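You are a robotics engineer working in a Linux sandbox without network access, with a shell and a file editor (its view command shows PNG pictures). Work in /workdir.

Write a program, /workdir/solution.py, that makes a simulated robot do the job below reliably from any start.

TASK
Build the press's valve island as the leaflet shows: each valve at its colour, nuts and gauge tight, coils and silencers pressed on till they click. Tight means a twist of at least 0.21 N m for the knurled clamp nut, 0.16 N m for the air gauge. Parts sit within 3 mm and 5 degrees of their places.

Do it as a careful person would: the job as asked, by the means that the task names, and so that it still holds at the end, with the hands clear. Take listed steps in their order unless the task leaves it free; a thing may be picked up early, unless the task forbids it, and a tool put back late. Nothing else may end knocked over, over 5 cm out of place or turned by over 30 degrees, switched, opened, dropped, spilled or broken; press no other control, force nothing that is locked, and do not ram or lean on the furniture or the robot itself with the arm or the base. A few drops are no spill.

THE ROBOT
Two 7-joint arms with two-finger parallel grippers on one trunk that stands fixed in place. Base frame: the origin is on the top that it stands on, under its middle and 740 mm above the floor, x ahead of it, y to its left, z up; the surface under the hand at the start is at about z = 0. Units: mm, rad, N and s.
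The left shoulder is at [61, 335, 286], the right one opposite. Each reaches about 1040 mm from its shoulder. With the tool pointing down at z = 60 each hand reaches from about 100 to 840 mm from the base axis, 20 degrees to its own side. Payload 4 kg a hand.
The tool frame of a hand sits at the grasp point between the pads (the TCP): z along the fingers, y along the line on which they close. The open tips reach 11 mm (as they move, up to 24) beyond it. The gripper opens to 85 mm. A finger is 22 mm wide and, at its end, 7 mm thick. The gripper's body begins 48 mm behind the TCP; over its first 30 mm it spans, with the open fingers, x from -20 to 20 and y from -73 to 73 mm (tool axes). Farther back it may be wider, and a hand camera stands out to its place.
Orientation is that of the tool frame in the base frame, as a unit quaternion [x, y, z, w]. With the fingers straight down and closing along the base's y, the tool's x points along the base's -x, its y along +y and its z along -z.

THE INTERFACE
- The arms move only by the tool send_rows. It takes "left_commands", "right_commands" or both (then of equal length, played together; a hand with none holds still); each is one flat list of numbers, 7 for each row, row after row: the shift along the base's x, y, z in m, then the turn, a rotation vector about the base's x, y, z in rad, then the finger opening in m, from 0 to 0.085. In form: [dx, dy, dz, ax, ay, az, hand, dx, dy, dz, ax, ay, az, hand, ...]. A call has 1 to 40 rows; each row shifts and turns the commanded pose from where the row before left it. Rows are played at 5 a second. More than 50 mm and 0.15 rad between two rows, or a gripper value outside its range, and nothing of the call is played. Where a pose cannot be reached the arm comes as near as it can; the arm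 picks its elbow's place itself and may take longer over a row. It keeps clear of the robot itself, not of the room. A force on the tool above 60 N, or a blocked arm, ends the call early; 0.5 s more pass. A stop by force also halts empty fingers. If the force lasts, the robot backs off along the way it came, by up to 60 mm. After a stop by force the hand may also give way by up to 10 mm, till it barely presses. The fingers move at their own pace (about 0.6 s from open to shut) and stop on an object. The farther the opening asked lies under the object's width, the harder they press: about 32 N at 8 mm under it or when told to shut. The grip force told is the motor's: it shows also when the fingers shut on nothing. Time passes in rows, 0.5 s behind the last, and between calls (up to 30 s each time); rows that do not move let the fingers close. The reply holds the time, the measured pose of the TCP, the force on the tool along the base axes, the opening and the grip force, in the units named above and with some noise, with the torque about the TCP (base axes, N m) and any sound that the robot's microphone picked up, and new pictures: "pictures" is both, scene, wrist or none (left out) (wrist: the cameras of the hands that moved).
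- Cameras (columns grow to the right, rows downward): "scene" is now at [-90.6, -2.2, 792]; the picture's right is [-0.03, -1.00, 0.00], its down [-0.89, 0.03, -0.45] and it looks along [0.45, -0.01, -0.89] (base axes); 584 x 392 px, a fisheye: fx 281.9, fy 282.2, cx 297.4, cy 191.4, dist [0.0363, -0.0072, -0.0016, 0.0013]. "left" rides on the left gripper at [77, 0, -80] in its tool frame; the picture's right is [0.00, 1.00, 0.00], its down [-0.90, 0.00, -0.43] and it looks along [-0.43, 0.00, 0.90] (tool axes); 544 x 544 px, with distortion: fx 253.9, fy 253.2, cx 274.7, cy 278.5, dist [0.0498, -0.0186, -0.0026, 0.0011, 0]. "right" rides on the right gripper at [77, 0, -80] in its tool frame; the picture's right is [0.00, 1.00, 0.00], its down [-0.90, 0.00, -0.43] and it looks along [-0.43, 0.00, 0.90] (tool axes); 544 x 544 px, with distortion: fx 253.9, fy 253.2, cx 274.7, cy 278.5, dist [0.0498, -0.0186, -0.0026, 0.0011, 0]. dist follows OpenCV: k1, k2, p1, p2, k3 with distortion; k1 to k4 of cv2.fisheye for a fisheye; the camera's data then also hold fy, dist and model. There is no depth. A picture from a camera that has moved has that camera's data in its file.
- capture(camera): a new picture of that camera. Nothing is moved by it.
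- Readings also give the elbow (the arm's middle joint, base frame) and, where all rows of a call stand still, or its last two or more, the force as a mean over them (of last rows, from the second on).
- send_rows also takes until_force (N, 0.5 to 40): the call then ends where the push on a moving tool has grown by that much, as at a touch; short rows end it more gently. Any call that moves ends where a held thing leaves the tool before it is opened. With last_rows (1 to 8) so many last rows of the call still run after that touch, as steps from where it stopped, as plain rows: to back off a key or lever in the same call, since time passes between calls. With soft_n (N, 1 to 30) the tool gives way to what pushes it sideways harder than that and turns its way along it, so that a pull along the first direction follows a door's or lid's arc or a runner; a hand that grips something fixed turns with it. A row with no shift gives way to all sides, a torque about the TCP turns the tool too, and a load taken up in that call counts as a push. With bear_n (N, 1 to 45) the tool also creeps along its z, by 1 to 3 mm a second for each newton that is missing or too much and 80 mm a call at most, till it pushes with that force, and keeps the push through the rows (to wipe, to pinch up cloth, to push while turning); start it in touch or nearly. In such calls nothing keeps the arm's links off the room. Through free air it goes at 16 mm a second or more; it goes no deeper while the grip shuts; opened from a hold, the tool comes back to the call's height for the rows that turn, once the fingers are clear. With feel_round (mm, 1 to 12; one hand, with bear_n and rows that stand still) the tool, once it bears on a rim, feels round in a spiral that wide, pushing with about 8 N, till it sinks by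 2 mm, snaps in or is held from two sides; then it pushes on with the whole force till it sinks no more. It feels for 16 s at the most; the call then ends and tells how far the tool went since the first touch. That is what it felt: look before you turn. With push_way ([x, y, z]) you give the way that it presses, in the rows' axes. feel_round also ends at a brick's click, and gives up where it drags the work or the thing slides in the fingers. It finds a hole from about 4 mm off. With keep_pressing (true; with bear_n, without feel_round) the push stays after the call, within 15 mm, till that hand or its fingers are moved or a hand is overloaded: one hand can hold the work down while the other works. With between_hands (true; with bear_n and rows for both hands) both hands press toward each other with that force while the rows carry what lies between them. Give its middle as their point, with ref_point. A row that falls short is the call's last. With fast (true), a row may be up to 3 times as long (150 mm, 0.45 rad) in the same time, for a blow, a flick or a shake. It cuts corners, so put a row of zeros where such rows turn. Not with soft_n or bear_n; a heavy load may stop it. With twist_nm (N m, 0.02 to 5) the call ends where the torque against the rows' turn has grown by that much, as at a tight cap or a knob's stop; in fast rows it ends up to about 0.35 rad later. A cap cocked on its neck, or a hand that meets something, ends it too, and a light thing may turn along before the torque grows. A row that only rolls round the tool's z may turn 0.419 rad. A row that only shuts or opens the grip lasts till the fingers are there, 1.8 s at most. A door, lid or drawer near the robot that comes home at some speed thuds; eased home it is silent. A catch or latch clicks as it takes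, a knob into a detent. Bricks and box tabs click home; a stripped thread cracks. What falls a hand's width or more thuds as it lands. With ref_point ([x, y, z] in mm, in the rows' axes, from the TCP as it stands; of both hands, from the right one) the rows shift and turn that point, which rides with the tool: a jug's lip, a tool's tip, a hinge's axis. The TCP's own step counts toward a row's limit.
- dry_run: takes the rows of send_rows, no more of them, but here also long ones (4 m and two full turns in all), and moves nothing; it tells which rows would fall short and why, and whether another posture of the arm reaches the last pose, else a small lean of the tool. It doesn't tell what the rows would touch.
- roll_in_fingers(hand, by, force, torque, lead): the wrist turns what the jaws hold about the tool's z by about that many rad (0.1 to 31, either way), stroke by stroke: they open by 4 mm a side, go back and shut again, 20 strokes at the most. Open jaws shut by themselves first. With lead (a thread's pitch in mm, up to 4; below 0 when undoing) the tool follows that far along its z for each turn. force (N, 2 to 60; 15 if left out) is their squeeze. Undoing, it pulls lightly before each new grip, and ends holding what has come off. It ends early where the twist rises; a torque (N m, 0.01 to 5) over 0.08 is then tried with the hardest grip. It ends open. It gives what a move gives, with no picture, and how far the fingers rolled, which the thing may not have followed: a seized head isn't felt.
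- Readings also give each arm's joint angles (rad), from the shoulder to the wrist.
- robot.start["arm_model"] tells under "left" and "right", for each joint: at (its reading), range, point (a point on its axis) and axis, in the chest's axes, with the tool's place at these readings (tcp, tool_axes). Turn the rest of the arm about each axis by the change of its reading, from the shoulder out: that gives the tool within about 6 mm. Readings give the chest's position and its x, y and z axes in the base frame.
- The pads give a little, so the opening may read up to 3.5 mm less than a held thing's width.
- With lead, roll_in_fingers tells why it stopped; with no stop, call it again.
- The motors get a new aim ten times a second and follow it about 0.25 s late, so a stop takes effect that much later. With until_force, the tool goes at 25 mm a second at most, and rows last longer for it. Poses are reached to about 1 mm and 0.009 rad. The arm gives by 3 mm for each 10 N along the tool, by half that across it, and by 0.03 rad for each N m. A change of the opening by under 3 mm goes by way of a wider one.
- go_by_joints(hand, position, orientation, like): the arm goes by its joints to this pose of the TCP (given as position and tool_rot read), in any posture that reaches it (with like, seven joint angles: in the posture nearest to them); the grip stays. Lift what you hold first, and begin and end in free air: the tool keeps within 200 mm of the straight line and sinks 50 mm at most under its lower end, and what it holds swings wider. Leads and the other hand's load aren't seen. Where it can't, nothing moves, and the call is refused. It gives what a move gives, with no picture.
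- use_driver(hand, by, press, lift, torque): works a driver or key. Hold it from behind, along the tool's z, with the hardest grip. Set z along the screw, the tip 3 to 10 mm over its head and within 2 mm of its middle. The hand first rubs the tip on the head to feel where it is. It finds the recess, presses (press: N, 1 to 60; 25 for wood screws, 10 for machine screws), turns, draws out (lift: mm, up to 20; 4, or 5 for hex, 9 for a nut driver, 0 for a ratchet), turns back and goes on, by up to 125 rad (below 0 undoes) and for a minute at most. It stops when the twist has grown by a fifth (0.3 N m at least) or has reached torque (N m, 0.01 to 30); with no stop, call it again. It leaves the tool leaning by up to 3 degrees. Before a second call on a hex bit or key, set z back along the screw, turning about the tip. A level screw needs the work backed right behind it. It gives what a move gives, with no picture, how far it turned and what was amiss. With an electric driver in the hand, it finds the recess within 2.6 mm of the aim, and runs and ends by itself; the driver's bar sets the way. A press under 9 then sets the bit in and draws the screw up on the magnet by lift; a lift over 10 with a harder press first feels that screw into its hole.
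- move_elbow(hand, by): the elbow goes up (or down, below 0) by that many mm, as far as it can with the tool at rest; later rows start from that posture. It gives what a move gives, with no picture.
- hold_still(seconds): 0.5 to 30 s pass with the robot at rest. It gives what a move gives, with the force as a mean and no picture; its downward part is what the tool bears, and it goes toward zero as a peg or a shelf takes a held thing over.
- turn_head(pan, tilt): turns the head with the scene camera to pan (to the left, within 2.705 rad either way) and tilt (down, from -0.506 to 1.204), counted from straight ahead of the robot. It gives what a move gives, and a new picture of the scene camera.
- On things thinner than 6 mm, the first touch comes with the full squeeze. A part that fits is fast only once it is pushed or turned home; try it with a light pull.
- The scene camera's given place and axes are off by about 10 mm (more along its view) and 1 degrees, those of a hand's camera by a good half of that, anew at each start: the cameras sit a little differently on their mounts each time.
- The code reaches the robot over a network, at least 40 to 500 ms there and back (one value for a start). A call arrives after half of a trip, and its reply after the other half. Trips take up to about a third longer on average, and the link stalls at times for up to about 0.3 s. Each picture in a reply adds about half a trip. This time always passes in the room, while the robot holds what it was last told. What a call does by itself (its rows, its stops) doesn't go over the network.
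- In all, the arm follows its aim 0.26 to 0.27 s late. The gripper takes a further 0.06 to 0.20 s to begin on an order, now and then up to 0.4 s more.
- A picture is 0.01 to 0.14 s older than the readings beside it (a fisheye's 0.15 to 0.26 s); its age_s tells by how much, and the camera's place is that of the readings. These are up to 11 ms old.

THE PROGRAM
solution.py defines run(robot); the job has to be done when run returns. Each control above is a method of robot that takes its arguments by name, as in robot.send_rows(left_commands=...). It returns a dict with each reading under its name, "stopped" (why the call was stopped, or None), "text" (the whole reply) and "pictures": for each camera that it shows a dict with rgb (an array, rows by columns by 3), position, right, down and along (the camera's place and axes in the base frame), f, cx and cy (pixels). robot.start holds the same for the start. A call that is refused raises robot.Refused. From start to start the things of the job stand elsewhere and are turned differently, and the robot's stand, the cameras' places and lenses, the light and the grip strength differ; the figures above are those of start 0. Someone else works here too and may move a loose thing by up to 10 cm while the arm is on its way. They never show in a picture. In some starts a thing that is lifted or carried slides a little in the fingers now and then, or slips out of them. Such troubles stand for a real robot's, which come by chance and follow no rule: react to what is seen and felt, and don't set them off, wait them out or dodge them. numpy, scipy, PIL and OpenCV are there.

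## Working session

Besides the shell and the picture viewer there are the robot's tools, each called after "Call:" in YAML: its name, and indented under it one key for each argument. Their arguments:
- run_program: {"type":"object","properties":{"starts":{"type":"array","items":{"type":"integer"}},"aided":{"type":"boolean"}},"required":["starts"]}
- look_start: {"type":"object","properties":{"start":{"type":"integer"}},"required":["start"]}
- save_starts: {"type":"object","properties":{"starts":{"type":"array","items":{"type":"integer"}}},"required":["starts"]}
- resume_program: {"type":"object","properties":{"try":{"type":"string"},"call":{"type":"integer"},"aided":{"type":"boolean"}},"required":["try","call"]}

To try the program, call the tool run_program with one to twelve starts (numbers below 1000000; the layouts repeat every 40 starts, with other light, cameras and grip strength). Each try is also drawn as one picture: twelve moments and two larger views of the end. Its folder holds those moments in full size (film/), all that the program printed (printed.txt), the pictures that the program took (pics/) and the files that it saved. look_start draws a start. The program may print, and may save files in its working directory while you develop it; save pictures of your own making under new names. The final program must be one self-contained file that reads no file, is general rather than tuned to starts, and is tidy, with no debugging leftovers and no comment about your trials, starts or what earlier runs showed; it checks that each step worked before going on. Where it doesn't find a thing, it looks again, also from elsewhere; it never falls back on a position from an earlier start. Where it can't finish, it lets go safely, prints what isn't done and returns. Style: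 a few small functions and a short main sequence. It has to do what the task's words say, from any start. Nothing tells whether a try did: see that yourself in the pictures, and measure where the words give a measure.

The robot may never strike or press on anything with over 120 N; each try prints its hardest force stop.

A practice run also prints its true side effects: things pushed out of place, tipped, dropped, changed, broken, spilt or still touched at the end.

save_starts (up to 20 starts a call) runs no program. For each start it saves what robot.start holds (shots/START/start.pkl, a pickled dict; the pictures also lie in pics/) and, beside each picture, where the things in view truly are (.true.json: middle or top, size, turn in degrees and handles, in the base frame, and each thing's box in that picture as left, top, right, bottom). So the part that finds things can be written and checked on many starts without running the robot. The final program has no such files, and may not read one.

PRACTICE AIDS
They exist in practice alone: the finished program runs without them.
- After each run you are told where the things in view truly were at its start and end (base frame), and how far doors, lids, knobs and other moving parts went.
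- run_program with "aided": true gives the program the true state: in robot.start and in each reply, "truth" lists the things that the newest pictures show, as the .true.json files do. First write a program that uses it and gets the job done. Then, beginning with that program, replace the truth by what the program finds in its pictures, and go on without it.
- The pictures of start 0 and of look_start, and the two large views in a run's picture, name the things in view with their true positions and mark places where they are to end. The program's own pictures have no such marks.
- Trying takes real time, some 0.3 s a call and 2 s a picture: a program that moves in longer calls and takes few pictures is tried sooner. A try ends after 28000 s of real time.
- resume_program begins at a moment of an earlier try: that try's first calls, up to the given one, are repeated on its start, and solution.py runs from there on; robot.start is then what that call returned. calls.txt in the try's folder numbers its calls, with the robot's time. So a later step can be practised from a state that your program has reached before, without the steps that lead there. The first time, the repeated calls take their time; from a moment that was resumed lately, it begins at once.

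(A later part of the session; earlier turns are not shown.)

```bash
cd /workdir && cat src/c_cal.py src/z_dbg.py; cat lg.sh tr.py rv.py dev.py
```

```text
# ---------------------------------------------------------------- the manifold and the cameras' mounts

TOP = 34.0
PORTS = grid((-10, 0, 10), (-60, -20, 20, 60), (TOP,)).reshape(-1, 3)


def locate_bright(view, z, near, shape, rim):
    """Pose of a bright, level rectangle on the dark table, within the bounds near (x from, to, y from, to).

    shape: its bounds in its own frame; rim: the bounds of what is compared."""
    def within(bounds, points):
        return np.float32(((points > bounds[::2]) & (points < bounds[1::2])).all(-1))

    half = np.ceil(np.abs(rim)[[0, 2]] / 3 + (rim[3] / 6, 4)) * 3
    points = level_grid(*(np.arange(near[2 * k] - half[k], near[2 * k + 1] + half[k], 3) for k in (0, 1)), z)
    image = np.log(view.sample(view.grey, points).clip(0) + 5)
    offsets = level_grid(*(np.arange(-h, h + 1, 3) for h in half), 0)
    fits = []
    for angle in radians(np.arange(-24, 24.1, 1)):
        local = offsets @ turned("z", angle)[:3, :2]
        fits.append((*best_match(image, within(shape, local), within(rim, local)), angle))
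    quality, i, j, angle = max(fits)
    return pose((*points[i, j, :2], 0), (0, 0, angle)) if quality > 0.6 else None


def locate_manifold(view):
    return locate_bright(view, TOP, (120, 500, -380, 380), (-44.5, 44.5, -179, 179), (-66, 66, -200, 200))


def locate_leaflet(view, manifold):
    """Pose of the standing leaflet, by the lower edge of its front."""
    near = np.repeat(manifold[:2, 3], 2) + (150, 400, -300, 300)
    return locate_bright(view, 0, near, (0, 20, -210, 210), (-18, 18, -240, 240))


def see_ports(view, manifold, reach):
    """The manifold's air ports that a picture shows clearly, each with its pixel."""
    points = level_grid(np.arange(-20 - reach, 20 + reach, 0.5), np.arange(-70 - reach, 70 + reach, 0.5), TOP)
    offsets = level_grid(np.arange(-20, 20.1, 0.5), np.arange(-70, 70.1, 0.5), TOP)
    template = np.clip(norm(offsets[:, :, None] - PORTS, axis=-1).min(-1), 2, 4.5)
    quality, i, j = best_match(view.sample(view.grey, apply(manifold, points)), template)
    around = level_grid(np.arange(-6, 6.1, 0.25), np.arange(-6, 6.1, 0.25), 0)
    r = norm(around, axis=-1)
    eye = (inv(manifold) @ view.T)[:3, 3]
    ports, pixels = [], []
    for port in PORTS[PORTS[:, 0] * eye[0] < 1.5 * eye[2]]:
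        centre = port + points[i, j] * (1, 1, 0)
        for _ in range(6):
            patch = view.sample(view.grey, apply(manifold, centre + around))
            light, dark = np.median(patch[(r > 4.5) & (r < 6)]), patch[r < 1.5].mean()
            depth = (light - patch) / max(light - dark, 1)
            weight = np.clip(depth - 0.3, 0, 0.6) * (r < 4.8)
            centre = centre + np.tensordot(weight, around, 2) / (weight.sum() + 1e-9)
        if quality > 0.4 and dark < 0.65 * light and depth[(r > 4.3) & (r < 4.9)].max() < 0.4:
            ports.append(port)
            pixels.append(view.project(apply(manifold, centre))[0])
    return [(view, np.array(ports), np.array(pixels))] if len(ports) >= 5 else []


def adjust(sightings, manifold):
    """The manifold's pose and the camera's mounting error that best explain the ports seen, and the misfit."""
    def moved(x):
        return manifold @ pose((x[0], x[1], 0), (0, 0, x[2]))

    def errors(x):
        misses = [view.remount(x[3:]).project(apply(moved(x), ports)) - pixels for view, ports, pixels in sightings]
        return np.r_[np.concatenate(misses).ravel() / 0.2, x / np.repeat((100, 6, 0.012), 3)]

    x = least_squares(errors, np.zeros(9), x_scale="jac").x
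    result = least_squares(errors, x, loss="soft_l1", x_scale="jac")
    return moved(result.x), result.x[3:], np.percentile(abs(result.fun), 85) * 0.2


# ================================================================ development only
import pickle as _pickle, time as _time, traceback as _tb, sys as _sys, base64 as _b64, zlib as _zlib
_TROUBLES, _SLOW = 12, 480
_KINDS = {k.name: k for k in PARTS + [RACK]}
def _ser(t): return t and (t.kind.name, t.T, t.quality, t.gain, t.shown)
def _des(t): return t and Thing(_KINDS[t[0]], *t[1:])
def _state(b):
    return dict(manifold=b.manifold, leaflet=b.leaflet, rack=_ser(b.rack), loose=[_ser(t) for t in b.loose], fitted=[_ser(t) for t in b.fitted],
                arm=b.arms.index(b.arm), arms=[(a.mount, a.opening, a.width, _ser(a.held)) for a in b.arms])
def _restore(b, d):
    b.manifold, b.leaflet, b.rack, b.arm = d['manifold'], d['leaflet'], _des(d['rack']), b.arms[d['arm']]
    b.loose, b.fitted = [_des(t) for t in d['loose']], [_des(t) for t in d['fitted']]
    for a, x in zip(b.arms, d['arms']): a.mount, a.opening, a.width, a.held = *x[:3], _des(x[3])
def _p(T):
    z = T[:3, 2]; return '(%.1f %.1f %.1f y%.0f t%.0f)' % (*T[:3, 3], np.degrees(np.arctan2(T[1, 0], T[0, 0])), np.degrees(np.arccos(min(abs(z[2]), 1))) * (1 if z[2] > 0 else -1))
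class _Proxy:
    def __init__(s, robot, n=0):
        s._r, s.start, s.Refused, s._f, s.n, s.t0 = robot, robot.start, robot.Refused, open('log.pkl', 'wb'), n, _time.time()
        s._t, s.bench, s.t, s.events = open('log.txt', 'w'), None, robot.start['t'], []; s.tfit = s.t
    def put(s, d): _pickle.dump(d, s._f); s._f.flush()
    def say(s, *a): print(*a, file=s._t, flush=True)
    def __getattr__(s, name):
        def f(**kw):
            if s.t > s.tfit + _SLOW: raise RuntimeError('dev: step too slow')
            try: r = getattr(s._r, name)(**kw)
            except s.Refused as e:
                s.say('   REFUSED', name, str(e)[:300]); raise
            s.n += 1; s.t = r['t']; stack = [fr.name for fr in _tb.extract_stack()[:-1] if not fr.name.startswith(('_', '<')) and fr.name not in ('call', 'send', 'run', 'stay')][-4:]
            s.put(dict(call=name, kw=kw, r=r, n=s.n, stack=stack, state=_state(s.bench) if r.get('pictures') else None))
            h = kw.get('hand') or ('left' if 'left_commands' in kw else 'right')
            extra = [l[:110] for l in r['text'].split('\n') if l and not l.startswith(('t:', 'stopped', 'left_', 'right_', 'chest', 'head p', 'pictures', 'left joints', 'right joints', 'truth'))]
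            opts = ' '.join('%s=%s' % (k[:5], v) for k, v in kw.items() if 'commands' not in k and k not in ('hand', 'position', 'orientation', 'like', 'pictures', 'push_way'))
            T = pose(r[h + '_position'], Rotation.from_quat(r[h + '_tool_rot']).as_rotvec())
            s.say('   #%d %.0fs %s %s n%d %s %s F%s g%.1f %s%s%s%s' % (s.n, r['t'], h[0], '.'.join(stack[-2:]), len(kw.get(h + '_commands', [])) // 7, opts, _p(T), np.round(r[h + '_force']).astype(int).tolist(), r[h + '_finger_gap'],
                  'q%s ' % np.round(r[h + '_joint angles'], 1).tolist() if name == 'go_by_joints' else '', (r['stopped'] or '')[-75:], extra or '', ' PIC' if r.get('pictures') else ''))
            return r
        return f
def _hook(name, after, owner=None):
    old = getattr(owner, name) if owner else globals()[name]
    def _w(*a, **k):
        r = old(*a, **k); after(r, *a, **k); return r
    setattr(owner, name, _w) if owner else globals().__setitem__(name, _w)
def _install(p):
    _hook('choose_grasp', lambda r, b, seat: p.say(' plan', r[0].kind.name, _p(r[0].T), 'q%.2f' % r[0].quality, r[1].name, 'w', r[2], _p(r[3])))
    _hook('observe', lambda r, b: p.say(' seen', '; '.join('%s %d,%d t%d q%.2f' % (t.kind.name.replace(' valve', 'V').split()[-1], *t.middle[:2], np.degrees(t.kind.tilt(t.T)), t.quality) for t in r)), Bench)
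    _hook('follow_held', lambda r, b: p.say(' held', _p(r), 'q%.2f' % b.arm.held.quality, 'in hand', np.round(apply(b.arm.held.T, b.arm.held.kind.middle)[0], 1).tolist()))
    _hook('calibrate', lambda r, b, a: p.say(' cal', a.name, _p(b.manifold), a.mount.round(3).tolist()))
    _hook('read_labels', lambda r, b: p.say(' labels', [k.name for k in r]))
    def ex(r, view, kind, T, *a, **k):
        who = _sys._getframe(2).f_code.co_name
        if who in ('pick',): p.say(' exam', who, _p(r.T), 'q%.2f' % r.quality, 'moved', np.round(apply(r.T - T, kind.middle)[0], 1).tolist())
    _hook('examine', ex)
    _hook('find_on_seat', lambda r, b, seat: p.say(' onseat', None if r is None else np.round(apply(r - seat.T, seat.kind.middle)[0], 1).tolist()))
    _hook('find_manifold', lambda r, b: 'truth' in p.start and p.turn_head(pan=2.6, tilt=-0.4))
    oldfit, oldinit, oldtry = fit, Bench.__init__, Bench.trying
    def _fit(b, seat, *a):
        p.say('FIT', len(b.fitted), seat.kind.name, 'call', p.n, 't %.0f' % p.t); p.put(dict(call='fit', n=p.n, r={}, state=_state(b)))
        p.tfit = p.t
        if len(b.fitted) >= _STOP: raise Failed('dev stop')
        return oldfit(b, seat, *a)
    def _init(b, r): oldinit(b, r); p.bench = b
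    @contextmanager
    def _trying(b):
        with oldtry(b):
            try: yield
            except Failed as e:
                p.say('TROUBLE', type(e).__name__, e); p.events.append('%d:#%d %s' % (len(b.fitted), p.n, str(e)[:40]))
                if len(p.events) > _TROUBLES: raise RuntimeError('dev: too many troubles')
                raise
    globals()['fit'], Bench.__init__, Bench.trying = _fit, _init, _trying
    if _RESUME:
        def _ready(b):
            _restore(b, _RESUME); return seats_on(b.manifold, [VALVES[c] for c in (BLUE, RED, GREEN, YELLOW)])[len(b.fitted):]
        globals()['get_ready'] = _ready
_run = run
def run(robot):
    p = _Proxy(robot, _RESUME['n'] if _RESUME else 0); _install(p)
    try: _run(p)
    except Exception: print(_tb.format_exc()[-400:] if 'dev:' not in _tb.format_exc() else _tb.format_exc()[-40:]); p.say(_tb.format_exc())
    print(len(p.bench.fitted), 'fitted', p.events[:12]); print('sim %.0f s, real %.0f s, cpu %.0f s, calls %d' % (p.t, _time.time() - p.t0, _time.process_time(), p.n))
# usage: lg.sh RUN FITSTEP [maxlines] : condensed log of one step
awk -v k="$2" '/^FIT/{on=($2==k)} on' runs/$1/log.txt | grep -v "travel.swing.*\] $\|settle.shift.* g[0-9.]* $\|open.set_fingers\|look.look" | sed "s/the commanded pose now lies on the row's line, as far along as the tool got/TOUCH/; s/gain, or is held from two sides; the commanded pose is now the measured one//; s/tool went since the first touch//; s/the twist at the wrist rose to the//; s/; the commanded pose is now the measured one//" | cut -c1-${4:-200} | head -${3:-40}
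"truth of named things over the pictures of a run: tr.py RUN name from to"
from dev import *
import sys
run,name,a,b=sys.argv[1],sys.argv[2],int(sys.argv[3]),int(sys.argv[4]); last=None
for l in read(run):
    if l['call']!='fit' and a<=l['n']<=b and l['r'].get('pictures'):
        h=list(l['r']['pictures'])[0]
        cur=[(t['centre'],t['yaw'],t['tilt']) for t in l['r'].get('truth') or [] if name in t['name']]
        if cur!=last: print(l['n'],l['stack'][-3:-1],np.round(l['r'].get(h+'_position',[0]),1),cur)
        last=cur
"review pictures of a run: python3 rv.py RUN cols n n n ... (call numbers)"
import core as S, numpy as np, sys, cv2
from dev import *
from scipy.spatial.transform import Rotation
np.set_printoptions(suppress=True,linewidth=200,precision=1)
KINDS={k.name:k for k in S.PARTS+[S.RACK]}
def des(t): return t and S.Thing(KINDS[t[0]],*t[1:])
_logs={}
def entry(run,n):
    if run not in _logs: _logs[run]={l['n']:l for l in read(run) if l['call']!='fit'}
    return _logs[run][n]
def at(run,n):
    "bench and view at picture call n"
    l=entry(run,n); d=l['state']; b=fakebench(S); r=l['r']
    b.manifold,b.leaflet,b.rack,b.arm=d['manifold'],d['leaflet'],des(d['rack']),b.arms[d['arm']]
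    b.loose,b.fitted=[des(t) for t in d['loose']],[des(t) for t in d['fitted']]
    for a,x in zip(b.arms,d['arms']): a.mount,a.opening,a.width,a.held=*x[:3],des(x[3]); a.note(r)
    a=b.arm; v=S.read_colours(S.View(r['pictures'][a.name],a.T,a.gap,a.mount),b.manifold,b.fixtures); v.truth=r.get('truth') or []
    b.look=lambda: v
    return b,v
def shot(v,p=None,r=110,sc=2,things=(),label='',cmap=False):
    im=cv2.resize(colourmap(v) if cmap else rgb8(v),None,fx=sc,fy=sc,interpolation=cv2.INTER_CUBIC)
    for t,col in zip(things,[(255,0,255),(0,255,0),(0,255,255)]*9): draw(im,v,t.kind.solids,t.T,col,sc=sc)
    if p is not None:
        c=v.project(np.array([p],float))[0]; im=cv2.getRectSubPix(im,(int(2*r*sc),int(2*r*sc)),(float(c[0]*sc),float(c[1]*sc)))
    im=im.copy(); cv2.putText(im,label,(4,16),0,.55,(255,255,0),2); return im
if __name__=='__main__':
    run=sys.argv[1]; ims=[]
    for n in map(int,sys.argv[3:]):
        b,v=at(run,n); a=b.arm; near=sorted(v.truth,key=lambda t:np.linalg.norm(t['centre']-a.T[:3,3]))[:1]
        print(n,[(t['name'],t['centre'],t['yaw'],t['tilt']) for t in near])
        ims.append(shot(v,S.apply(a.T,np.array([0,0,25.]))[0],things=[S.Thing(a.held.kind,a.T@a.held.T)] if a.held else [],label=str(n)))
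    save('pics/m.png',mont(ims,int(sys.argv[2])))
import pickle, numpy as np, cv2, sys
from rect import grid as mont, save
def read(run):
    out=[]; f=open(f'runs/{run}/log.pkl','rb')
    while True:
        try: out.append(pickle.load(f))
        except Exception: return out
def pics(run):
    "list of (hand, reply) for the replies with pictures"
    return [(list(l['r']['pictures'])[0],l['r']) for l in read(run) if l['r'].get('pictures')]
def views(S,run):
    from scipy.spatial.transform import Rotation
    V=[]
    for h,r in pics(run):
        if h=='scene': v=S.View(r['pictures'][h])
        else: v=S.View(r['pictures'][h],S.pose(r[h+'_position'],Rotation.from_quat(r[h+'_tool_rot']).as_rotvec()),r[h+'_finger_gap'])
        v.name=h; v.truth=r.get('truth'); v.reply=r; V.append(v)
    return V
if __name__=='__main__':
    P=pics(sys.argv[1]); cols=int(sys.argv[2]); sc=float(sys.argv[3]); ims=[]
    for i in map(int,sys.argv[4:]):
        h,r=P[i]; im=r['pictures'][h]['rgb']; im=im if h=='scene' else im[::-1,::-1]
        im=cv2.resize(im,None,fx=sc,fy=sc,interpolation=cv2.INTER_AREA); cv2.putText(im,str(i),(4,16),0,.6,(255,255,0),2); ims.append(im)
    save('pics/m.png',mont(ims,cols))
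def calibrated(S,s):
    cal=pickle.load(open('cal13.pkl','rb')); V=views(S,f'013_start{s}')
    for v in V[1:]: v.remount(cal[s,v.name][1])
    return V,cal[s,'left'][0]
def alltruth(V,s=None):
    seen={}
    from lst import things
    for t in (things(s) if s is not None else [])+[t for v in V for t in v.truth or []]: seen[t['name'],tuple(t['centre'])]=t
    return list(seen.values())
def planeview(v,o,u,w,ur,wr,res,tick=10):
    a=np.arange(ur[0],ur[1],res); b=np.arange(wr[1],wr[0],-res); A,B=np.meshgrid(a,b)
    P=np.array(o,float)+A[...,None]*np.array(u,float)+B[...,None]*np.array(w,float)
    im=np.clip(v.sample(v.rgb,P),0,255).astype(np.uint8)
    for t in range(int(np.ceil(ur[0]/tick))*tick,int(ur[1]),tick):
        x=int((t-ur[0])/res); cv2.putText(im,str(t),(x-8,im.shape[0]-4),0,.33,(255,255,0))
        for s in range(int(np.ceil(wr[0]/tick))*tick,int(wr[1]),tick): cv2.circle(im,(x,int((wr[1]-s)/res)),1,(255,0,255),-1)
    for t in range(int(np.ceil(wr[0]/tick))*tick,int(wr[1]),tick): cv2.putText(im,str(t),(0,int((wr[1]-t)/res)+4),0,.33,(255,255,0))
    return im
def draw(im,v,solids,T,col=(255,0,255),sc=1):
    import core as S
    for s in solids:
        h=cv2.convexHull(np.int32(16*(sc*(v.project(S.apply(T,s.corners))+.5)-.5))); cv2.polylines(im,[h],True,col,1,cv2.LINE_AA,4)
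def colourmap(v):
    c=v.colours.clip(0,1); pal=np.array([[255,220,0],[255,0,0],[0,255,0],[0,0,255],[-90,-90,-90],[160,160,160]])
    return np.clip(90+c[...,:6]@pal-40*~v.free[...,None],0,255).astype(np.uint8)
def rgb8(v): return np.clip(v.rgb,0,255).astype(np.uint8)
def fakebench(S,s=0):
    class R:
        start=pickle.load(open(f'shots/{s}/start.pkl','rb'))
    return S.Bench(R)
def tname(t): return t.kind.name.split()[-1]
def describe(t,TR):
    m=min(TR,key=lambda u:np.linalg.norm(np.array(u['centre'])-t.middle)); d=t.middle-m['centre']
    ok=all(w in m['name'] for w in t.kind.name.split()) and np.linalg.norm(d)<10 and abs(np.degrees(t.kind.tilt(t.T))-m['tilt'])<30
    yaw=np.degrees(np.arctan2(t.T[1,0],t.T[0,0])); per=360/t.kind.folds
    dy=(yaw-m['yaw']+per/2)%per-per/2
    txt='%s %s %s q%.2f g%.0f s%.2f t%.0f'%('  ' if ok or t.kind.name=='rack' else ' !',t.kind.name,t.middle.round(),t.quality,t.gain,t.shown,np.degrees(t.kind.tilt(t.T)))
    txt+=' %s'%d.round(1)+(' dyaw %.1f'%dy if t.kind.folds<3 else '') if ok else ' near: %s %.0f t%d'%(m['name'],np.linalg.norm(d),m['tilt'])
    return ok or t.kind.name=='rack',m,txt
```

View /workdir/start0/pics/000_scene.png

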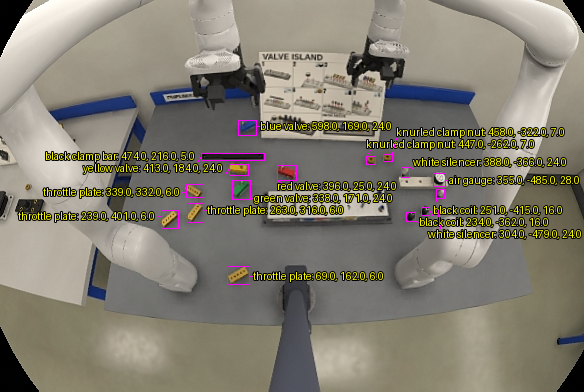

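```bash
cd /workdir && ls; ls runs; cat t21.py; cat t22.py; ls runs/015_start2
```

```text
ba.py
ba2.py
build.sh
cal13.pkl
cal_left.pkl
cal_right.pkl
core.py
dev.py
lg.sh
lib0.py
lib1.py
lst.py
mont.py
o1.txt
o2.txt
old_t_cal.py
pics
rect.py
runs
rv.py
shots
sim.py
solution.py
src
start0
t1.py
t10.py
t11.py
t12.py
t13.py
t14.py
t15.py
t16.py
t17.py
t18.py
t19.py
t2.py
t20.py
t21.py
t22.py
t3.py
t4.py
t5.py
t6.py
t7.py
t8.py
t9.py
tr.py
views0.pkl
002_start1
004_start0
005_start0
006_start0
007_start0
008_start0
009_start0
010_start0
011_start0
012_start0
013_start10
013_start11
013_start19
013_start2
013_start21
013_start3
013_start8
013_start9
014_start0
014_start11
014_start3
014_start8
015_start0
015_start11
015_start12
015_start2
015_start22
015_start3
015_start8
015_start9
"prior in-hand pose against truth at the first look after each grip"
from rv import *
import glob
def firsts(pat):
  for run in sorted(p.split('/')[1] for p in glob.glob('runs/'+pat)):
    fresh=False
    for l in read(run):
        if l['call']=='fit': continue
        if 'grip' in l['stack']: fresh=True
        if fresh and 'follow_held' in l['stack']: fresh=False; yield run,l['n']
def true_of(v,kind,T):
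    c=[t for t in v.truth if all(w in t['name'] for w in kind.name.split())]
    m=S.apply(T,kind.middle)[0]
    c=[t for t in c if np.linalg.norm(t['centre']-m)<30]
    return min(c,key=lambda t:np.linalg.norm(t['centre']-m)) if c else None
if __name__=='__main__':
  for run,n in firsts(sys.argv[1]):
    b,v=at(run,n); a=b.arm; k=a.held.kind; was=a.T@a.held.T; t=true_of(v,k,was); T=S.follow_held(b)
    d=None if t is None else (t['centre']-S.apply(was,k.middle)[0])@a.T[:3,:3]
    e=S.apply(T-was,k.middle)[0]@a.T[:3,:3]; ang=np.degrees(k.apart(T,was)[1]); q=S.judge(v,k,was).quality
    odd=t is not None and (np.linalg.norm(d)>1.6 or abs(t['tilt']-np.degrees(k.tilt(was)))>2) or np.linalg.norm(e)>1 or ang>1.5 or q<0.7
    if odd or len(sys.argv)>2: print(run[4:],n,k.name.split()[-1],'w%d l%.0f'%(a.width,np.degrees(S.lean(a.T))),'true',d,t and t['tilt'],'prior tilt %.0f q%.2f'%(np.degrees(k.tilt(was)),q),'est',e,'%.0f q%.2f'%(ang,a.held.quality))
"fit model dimensions to close-ups"
from rv import *
from core import *
import glob
def samples(pat,word,limit=14):
    out=[]
    for run in sorted(p.split('/')[1] for p in glob.glob('runs/'+pat)):
        for l in read(run):
            if l['call']=='fit' or not l['r'].get('pictures') or not l['state']: continue
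            if 'pick' in l['stack'] or 'approach' in l['stack'] or 'find_on_seat' in l['stack']:
                h=list(l['r']['pictures'])[0]; p=np.array(l['r'][h+'_position'])
                for t in l['r'].get('truth') or []:
                    if word in t['name'] and t['tilt']<2 and np.linalg.norm((t['centre']-p)[:2])<25: out.append((run,l['n'],t,'pick' in l['stack']))
                    
            if 'pick' in l['stack'] and out and out[-1][0]==run and 0<l['n']-out[-1][1]<7 and not out[-1][3]: out.append((run,l['n'],out[-1][2],True))
    out=out[::max(1,len(out)//limit)]
    return [(at(r,n)[1],t) for r,n,t,_ in out]
def score(kind,v,T):
    T=refine(v,kind,T,np.array([.5,.5,0,0,0,.02]),pose(T[:3,3]),3.)
    pts,nr,col,_=outline(v,kind,T)
    return 0 if len(pts)<8 else edge_strength(v,v.project(apply(T,pts)),nr,col,np.arange(-3,3.1,.5))[:,6].mean()
def fit_(make,x,data,names,steps=(1,.5)):
    x=np.array(x,float)
    def f(x):
        tot=0
        for v,t in data:
            k=make(x,t); tot+=score(k,v,pose((*t['centre'][:2],t['foot_top_z'][0]),(0,0,np.radians(t['yaw']))))
        return tot/len(data)
    best=f(x); print(len(data),'start',best)
    for st in steps:
        for i in range(len(x)):
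            for d in (st,-st):
                while True:
                    y=x.copy(); y[i]+=d; s=f(y)
                    if s>best+1e-3: x,best=y,s
                    else: break
        print(st,dict(zip(names,x.tolist())),round(best,3),flush=True)
COL=dict(red=RED,green=GREEN,blue=BLUE,yellow=YELLOW)
if __name__=='__main__':
  w=sys.argv[2]; D=samples(sys.argv[1],w)
  if w=='valve': fit_(lambda x,t:Kind('v',[box(x[0],x[1],x[2],x[3]),box(x[4],x[5],x[3],x[6],COL[t['name'].split()[0]]),rod(x[7],x[6],x[8],GREY,(0,x[9]))]),[22,56,0,13,22,56,28,8,48,14],D,'w0 l0 z0 z1 w1 l1 top d tip y'.split())
  if w=='plate': fit_(lambda x,t:Kind('v',[box(x[0],x[1],x[2],x[3],YELLOW),*spots(x[4],x[3]+.1,[(0,y) for y in range(-20,21,10)])]),[22,56,0,12,4.8],D,'w l z0 z1 hole'.split())
  if w=='gauge': fit_(lambda x,t:Kind('v',[rod(x[0],x[1],x[2],BLACK),rod(x[3],x[4],x[4],WHITE)]),[39.4,16,36,36.4,36.1],D,'d z0 z1 dial z'.split())
  if w=='nut': fit_(lambda x,t:Kind('v',[rod(16,0,x[1],YELLOW),rod(x[0],x[1],x[2],YELLOW),*spots(x[3],x[2]+.1,[0])]),[28,4,14,8.6],D,'d z0 z1 hole'.split())
calls.txt
film
film.png
log.pkl
log.txt
pics
printed.txt
solution.py
```

```bash
cd /workdir && for s in 0 2 3 8 9 11 12 22; do echo "== $s"; cat runs/015_start$s/printed.txt | cut -c1-700 | tail -5; done; grep -h "left the tool" runs/015_start*/log.txt | cut -c1-220
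```

```text
== 0
Stopped: the air gauge: it has been moved. Not fitted: air gauge, throttle plate, throttle plate, throttle plate, throttle plate, blue valve, red valve, green valve, yellow valve, clamp bar, clamp nut, clamp nut, coil, coil, coil, coil, silencer, silencer
0 fitted ['0:#53 it has been moved', '0:#57 it has been moved', '0:#64 it has been moved', '0:#71 it has been moved', '0:#77 it has been moved', '0:#83 it has been moved', '0:#90 it has been moved', '0:#97 it has been moved', '0:#103 it has been moved', '0:#107 it has been moved', '0:#112 it has been moved', '0:#118 it has been moved']
sim 391 s, real 567 s, cpu 131 s, calls 120
== 2
^^^^^^
RuntimeError: dev: step too slow

10 fitted ['1:#79 it slipped out of the fingers', '8:#294 it does not go onto its seat', '10:#385 it slipped out of the fingers', '10:#424 the robot refused: it found no way there', '10:#435 the robot refused: it found no way there']
sim 1477 s, real 2094 s, cpu 165 s, calls 436
== 3
^^^^^^
RuntimeError: dev: step too slow

5 fitted ['5:#203 it does not go onto its seat', '5:#252 the robot refused: it found no way there', '5:#260 the robot refused: it found no way there', '5:#308 there is none within reach']
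sim 979 s, real 1377 s, cpu 160 s, calls 316
== 8
Stopped: the clamp bar: no hand can get there. Not fitted: clamp bar, clamp nut, clamp nut, coil, coil, coil, coil, silencer, silencer
9 fitted ['9:#307 no hand can get there', '9:#307 no hand can get there', '9:#307 no hand can get there', '9:#307 no hand can get there', '9:#307 no hand can get there', '9:#307 no hand can get there', '9:#307 no hand can get there', '9:#307 no hand can get there', '9:#307 no hand can get there', '9:#307 no hand can get there', '9:#307 no hand can get there']
sim 947 s, real 1293 s, cpu 135 s, calls 310
== 9
^^^^^^
RuntimeError: dev: step too slow

5 fitted ['3:#130 it has been moved', '5:#236 the robot refused: it found no way there', '5:#241 the robot refused: it found no way there', '5:#254 the robot refused: it found no way there', '5:#291 there is none within reach', '5:#355 the robot refused: it found no way there', '5:#355 the robot refused: it found no way there']
sim 1200 s, real 1463 s, cpu 182 s, calls 358
== 11
^^
RuntimeError: dev: too many troubles

4 fitted ['3:#153 there is none within reach', '3:#162 there is none within reach', '3:#171 there is none within reach', '4:#221 there is none within reach', '4:#227 there is none within reach', '4:#233 there is none within reach', '4:#239 there is none within reach', '4:#245 there is none within reach', '4:#251 there is none within reach', '4:#257 there is none within reach', '4:#263 there is none within reach', '4:#269 there is none within reach']
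sim 903 s, real 1198 s, cpu 175 s, calls 275
== 12
^^^^^^
RuntimeError: dev: step too slow

5 fitted ['5:#177 it slipped out of the fingers']
sim 1105 s, real 1529 s, cpu 158 s, calls 351
== 22
Stopped: the green valve: no hand can get there. Not fitted: green valve, yellow valve, clamp bar, clamp nut, clamp nut, coil, coil, coil, coil, silencer, silencer
7 fitted ['7:#206 it slipped out of the fingers', '7:#219 no hand can get there', '7:#220 no hand can get there', '7:#221 no hand can get there', '7:#222 no hand can get there', '7:#223 no hand can get there', '7:#224 no hand can get there', '7:#225 no hand can get there', '7:#226 no hand can get there', '7:#227 no hand can get there', '7:#228 no hand can get there', '7:#229 no hand can get there']
sim 771 s, real 1081 s, cpu 107 s, calls 230
   #177 644s r settle.shift n5  (244.9 406.8 162.1 y-126 t-15) F[0, 0, 0] g46.5 ): the held thing left the tool; the commanded pose is now the measured one
   #79 345s r travel.swing n0  (274.4 60.3 147.7 y-90 t-0) F[-1, 0, 0] g46.3 q[1.1, 0.5, 0.0, 1.8, -0.0, 0.9, -2.6] ): the held thing left the tool; the commanded pose is now the measured one
   #385 1327s r settle.shift n5  (564.8 -331.7 157.3 y-105 t-15) F[-1, 0, 0] g18.3 ): the held thing left the tool; the commanded pose is now the measured one
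   #206 712s l settle.shift n5  (398.7 581.4 159.9 y66 t-0) F[0, -1, 0] g46.2 ): the held thing left the tool; the commanded pose is now the measured one
```

```bash
cd /workdir && grep -n "^FIT" runs/015_start12/log.txt runs/015_start22/log.txt runs/015_start2/log.txt
```

```text
runs/015_start12/log.txt:60:FIT 0 air gauge call 48 t 194
runs/015_start12/log.txt:90:FIT 1 throttle plate call 70 t 350
runs/015_start12/log.txt:116:FIT 2 throttle plate call 88 t 391
runs/015_start12/log.txt:140:FIT 3 throttle plate call 104 t 434
runs/015_start12/log.txt:176:FIT 4 throttle plate call 130 t 514
runs/015_start12/log.txt:229:FIT 5 blue valve call 169 t 622
runs/015_start22/log.txt:63:FIT 0 air gauge call 51 t 219
runs/015_start22/log.txt:89:FIT 1 throttle plate call 69 t 351
runs/015_start22/log.txt:118:FIT 2 throttle plate call 90 t 404
runs/015_start22/log.txt:147:FIT 3 throttle plate call 111 t 471
runs/015_start22/log.txt:170:FIT 4 throttle plate call 126 t 515
runs/015_start22/log.txt:197:FIT 5 blue valve call 145 t 579
runs/015_start22/log.txt:232:FIT 6 red valve call 171 t 638
runs/015_start22/log.txt:266:FIT 7 green valve call 196 t 689
runs/015_start2/log.txt:61:FIT 0 air gauge call 49 t 187
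runs/015_start2/log.txt:91:FIT 1 throttle plate call 71 t 324
runs/015_start2/log.txt:139:FIT 2 throttle plate call 104 t 407
runs/015_start2/log.txt:166:FIT 3 throttle plate call 123 t 450
runs/015_start2/log.txt:200:FIT 4 throttle plate call 149 t 516
runs/015_start2/log.txt:251:FIT 5 blue valve call 186 t 604
runs/015_start2/log.txt:279:FIT 6 red valve call 206 t 655
runs/015_start2/log.txt:312:FIT 7 green valve call 230 t 706
runs/015_start2/log.txt:343:FIT 8 yellow valve call 252 t 753
runs/015_start2/log.txt:451:FIT 9 clamp bar call 333 t 955
runs/015_start2/log.txt:478:FIT 10 clamp nut call 352 t 996
```

```bash
cd /workdir && sed -n 229,275p runs/015_start12/log.txt | cut -c1-230; python3 tr.py 015_start12 "blue" 169 351 | head -20
```

```text
FIT 5 blue valve call 169 t 622
 plan blue valve (241.4 415.2 0.0 y52 t0) q0.74 right w 56 (239.9 413.3 35.4 y-128 t-15)
   #170 629s r travel.swing n0  (239.4 413.2 146.7 y-128 t-15) F[0, 1, 2] g66.3 q[1.4, 1.1, -0.0, 0.5, 0.2, 1.3, 2.6] 
   #171 630s r look.look n2  (239.9 413.2 147.3 y-128 t-15) F[0, -1, 0] g66.3  PIC
 seen yellowV 268,282 t0 q0.86; blueV 245,411 t0 q0.94
 plan blue valve (246.0 411.2 0.0 y54 t0) q0.94 right w 56 (244.6 409.2 35.4 y-126 t-15)
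   #172 633s r settle.shift n1  (244.4 408.8 147.6 y-126 t-15) F[0, 0, 0] g66.3 
   #173 638s r settle.shift n23 until=5 (244.1 408.9 34.6 y-126 t-15) F[1, 0, 0] g66.3 
   #174 639s r look.look n2  (244.4 409.1 35.2 y-126 t-15) F[0, 1, -1] g66.3  PIC
 exam pick (246.3 409.4 0.0 y54 t0) q0.58 moved [0.3, -1.8, 0.0]
   #175 640s r settle.shift n1 until=5 (244.6 407.8 35.0 y-126 t-15) F[0, 0, 0] g66.3 
   #176 642s r grip.set_fingers n3  (245.4 407.3 35.4 y-126 t-15) F[0, 0, 0] g56.1 
   #177 644s r settle.shift n5  (244.9 406.8 162.1 y-126 t-15) F[0, 0, 0] g46.5 ): the held thing left the tool; the commanded pose is now the measured one
TROUBLE Slipped it slipped out of the fingers
   #178 646s r open.set_fingers n3  (245.0 406.6 160.9 y-126 t-15) F[0, 0, 0] g66.4 
   #179 648s r travel.swing n0  (215.5 311.9 247.4 y-127 t-11) F[0, 0, -1] g66.4 q[1.4, 0.8, -0.0, 0.9, 0.1, 1.3, 2.7] 
   #180 651s r travel.swing n0  (561.5 -71.0 298.7 y162 t-7) F[0, 0, 1] g66.4 q[0.5, 0.5, -0.0, 1.2, 0.1, 1.3, 2.3] 
   #181 654s r travel.swing n0  (483.9 -498.7 329.3 y91 t-3) F[0, 0, 0] g66.4 q[-0.4, 0.3, 0.0, 1.4, 0.0, 1.4, 1.9] 
   #182 657s r travel.swing n0  (175.4 -649.8 340.0 y19 t-0) F[1, 0, 0] g66.4 q[-1.1, 0.1, 0.1, 1.7, -0.0, 1.4, 1.6] 
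   #183 658s l open.set_fingers n3  (176.1 650.3 339.6 y-20 t-0) F[0, 0, -1] g85.4 
   #184 661s l travel.swing n0  (226.5 437.7 259.7 y-60 t-0) F[-1, 0, 0] g85.4 q[-0.6, -0.2, 0.0, 2.2, 0.0, 1.1, 1.6] 
   #185 662s l look.look n2  (226.7 438.1 260.1 y-60 t-0) F[0, 0, -1] g85.4  PIC
 seen greenV 441,479 t0 q0.98
   #186 666s l travel.swing n0  (213.1 345.3 253.5 y-76 t-15) F[1, 0, 0] g85.4 q[-0.1, -0.1, -0.0, 2.2, 0.0, 1.3, 1.4] 
   #187 667s l look.look n2  (213.2 345.5 253.4 y-75 t-15) F[0, 0, 0] g85.4  PIC
 seen 
   #188 672s l travel.swing n0  (128.7 524.5 260.0 y45 t-0) F[0, 0, 1] g85.4 q[-1.2, -0.2, 0.0, 2.2, -0.0, 1.1, 0.5] 
   #189 673s l look.look n2  (129.0 524.5 260.0 y45 t-0) F[0, 1, 0] g85.4  PIC
 seen yellowV 268,284 t0 q0.98; blueV 265,366 t89 q0.98
 plan blue valve (289.8 363.9 11.0 y-6 t90) q0.98 left w 56 (273.2 365.6 24.4 y-6 t-15)
   #190 679s l open.set_fingers n3  (128.9 524.5 260.0 y45 t-0) F[0, 1, 1] g66.6 
   #191 683s l travel.swing n0  (273.2 364.8 146.9 y-6 t-15) F[-1, 0, 0] g66.6 q[-0.1, 0.2, -0.0, 2.2, 0.1, 0.9, 0.1] 
   #192 684s l look.look n2  (273.2 365.1 147.1 y-6 t-15) F[0, 0, 0] g66.6  PIC
 seen yellowV 271,282 t0 q0.98; redV 276,243 t0 q0.86; blueV 266,365 t89 q1.00
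 plan blue valve (290.2 362.8 11.0 y-6 t90) q1.00 left w 56 (273.7 364.5 24.4 y-6 t-15)
   #193 687s l settle.shift n1  (273.2 365.0 147.1 y-6 t-15) F[-1, 0, 0] g66.6 
   #194 693s l settle.shift n25 until=5 (273.2 365.3 25.0 y-7 t-15) F[0, 0, 2] g66.6 
   #195 694s l look.look n2  (273.3 365.3 25.4 y-7 t-15) F[0, 0, 0] g66.6  PIC
 exam pick (290.0 362.3 11.0 y-6 t90) q1.00 moved [-0.1, -0.5, 0.0]
   #196 695s l settle.shift n1 until=5 (273.7 363.8 24.3 y-6 t-15) F[1, 0, 1] g66.6 
   #197 696s l grip.set_fingers n3  (273.6 363.7 24.5 y-6 t-15) F[-1, 0, 0] g55.9 
   #198 698s l settle.shift n5  (273.5 363.5 150.1 y-6 t-15) F[1, 0, -1] g55.9 
   #199 699s l look.look n2  (273.7 363.4 149.6 y-6 t-15) F[1, 0, 0] g55.9  PIC
 held (290.1 361.7 136.2 y-164 t-90) q1.00 in hand [-3.8, 0.0, 14.9]
   #200 703s l travel.swing n0  (302.0 157.7 158.0 y-40 t-30) F[1, 0, -1] g55.9 q[0.6, 0.6, -0.0, 1.8, 0.0, 1.3, 0.0] 
   #201 706s l travel.swing n0  (129.5 -24.6 153.8 y-75 t-45) F[-1, 0, -1] g55.9 q[1.3, 0.9, -0.0, 1.3, -0.0, 1.7, -0.0] 
   #202 711s l settle.shift n24 until=5 (129.6 -25.4 36.3 y-75 t-45) F[1, -1, -1] g55.9 
169 ['find_on_seat', 'look'] [ 275.7 -109.8  145.5] [([246.0, 412.0, 24.0], 54.0, 0)]
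185 ['observe', 'look'] [226.7 438.1 260.1] [([264.0, 366.0, 11.0], 168.0, 90)]
199 ['follow_held', 'look'] [273.7 363.4 149.6] [([264.0, 364.0, 136.0], -116.0, 90)]
208 ['observe', 'look'] [132.5 -35.2 146.5] [([128.0, -14.0, 11.0], 99.0, 90)]
215 ['follow_held', 'look'] [128.7 -20.6 147.9] [([127.0, -13.0, 136.0], -25.0, 90)]
222 ['observe', 'look'] [131.9 -34.2 146.7] [([123.0, -2.0, 11.0], 100.0, 90)]
230 ['follow_held', 'look'] [126.3 -15.4 151.2] [([123.0, -3.0, 136.0], -180.0, 90)]
237 ['observe', 'look'] [132.9 -35.3 146.3] [([122.0, 2.0, 11.0], 103.0, 90)]
249 ['follow_held', 'look'] [124.2  -6.7 149.7] [([122.0, 3.0, 137.0], 176.0, 90)]
257 ['observe', 'look'] [133.  -34.6 146.8] [([126.0, -7.0, 11.0], 77.0, 90)]
265 ['follow_held', 'look'] [127.2 -13.2 147. ] [([126.0, -7.0, 136.0], 78.0, 90)]
272 ['observe', 'look'] [132.3 -34.5 146.8] [([125.0, -6.0, 11.0], 102.0, 90)]
279 ['follow_held', 'look'] [127.3 -13.8 148. ] [([126.0, -7.0, 136.0], -38.0, 90)]
286 ['observe', 'look'] [133.6 -36.7 148. ] [([125.0, -6.0, 11.0], 104.0, 90)]
294 ['follow_held', 'look'] [126.9 -12.7 147.8] [([125.0, -6.0, 136.0], -112.0, 90)]
301 ['observe', 'look'] [132.5 -34.6 146.9] [([124.0, 4.0, 11.0], 103.0, 90)]
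313 ['follow_held', 'look'] [125.8  -8.1 150.7] [([122.0, 5.0, 136.0], -164.0, 90)]
320 ['observe', 'look'] [132.5 -35.  147.9] [([120.0, 8.0, 11.0], 104.0, 90)]
331 ['follow_held', 'look'] [123.1  -1.2 150.4] [([120.0, 8.0, 137.0], -164.0, 90)]
338 ['observe', 'look'] [133.8 -35.5 146.9] [([127.0, -14.0, 11.0], 67.0, 90)]
```

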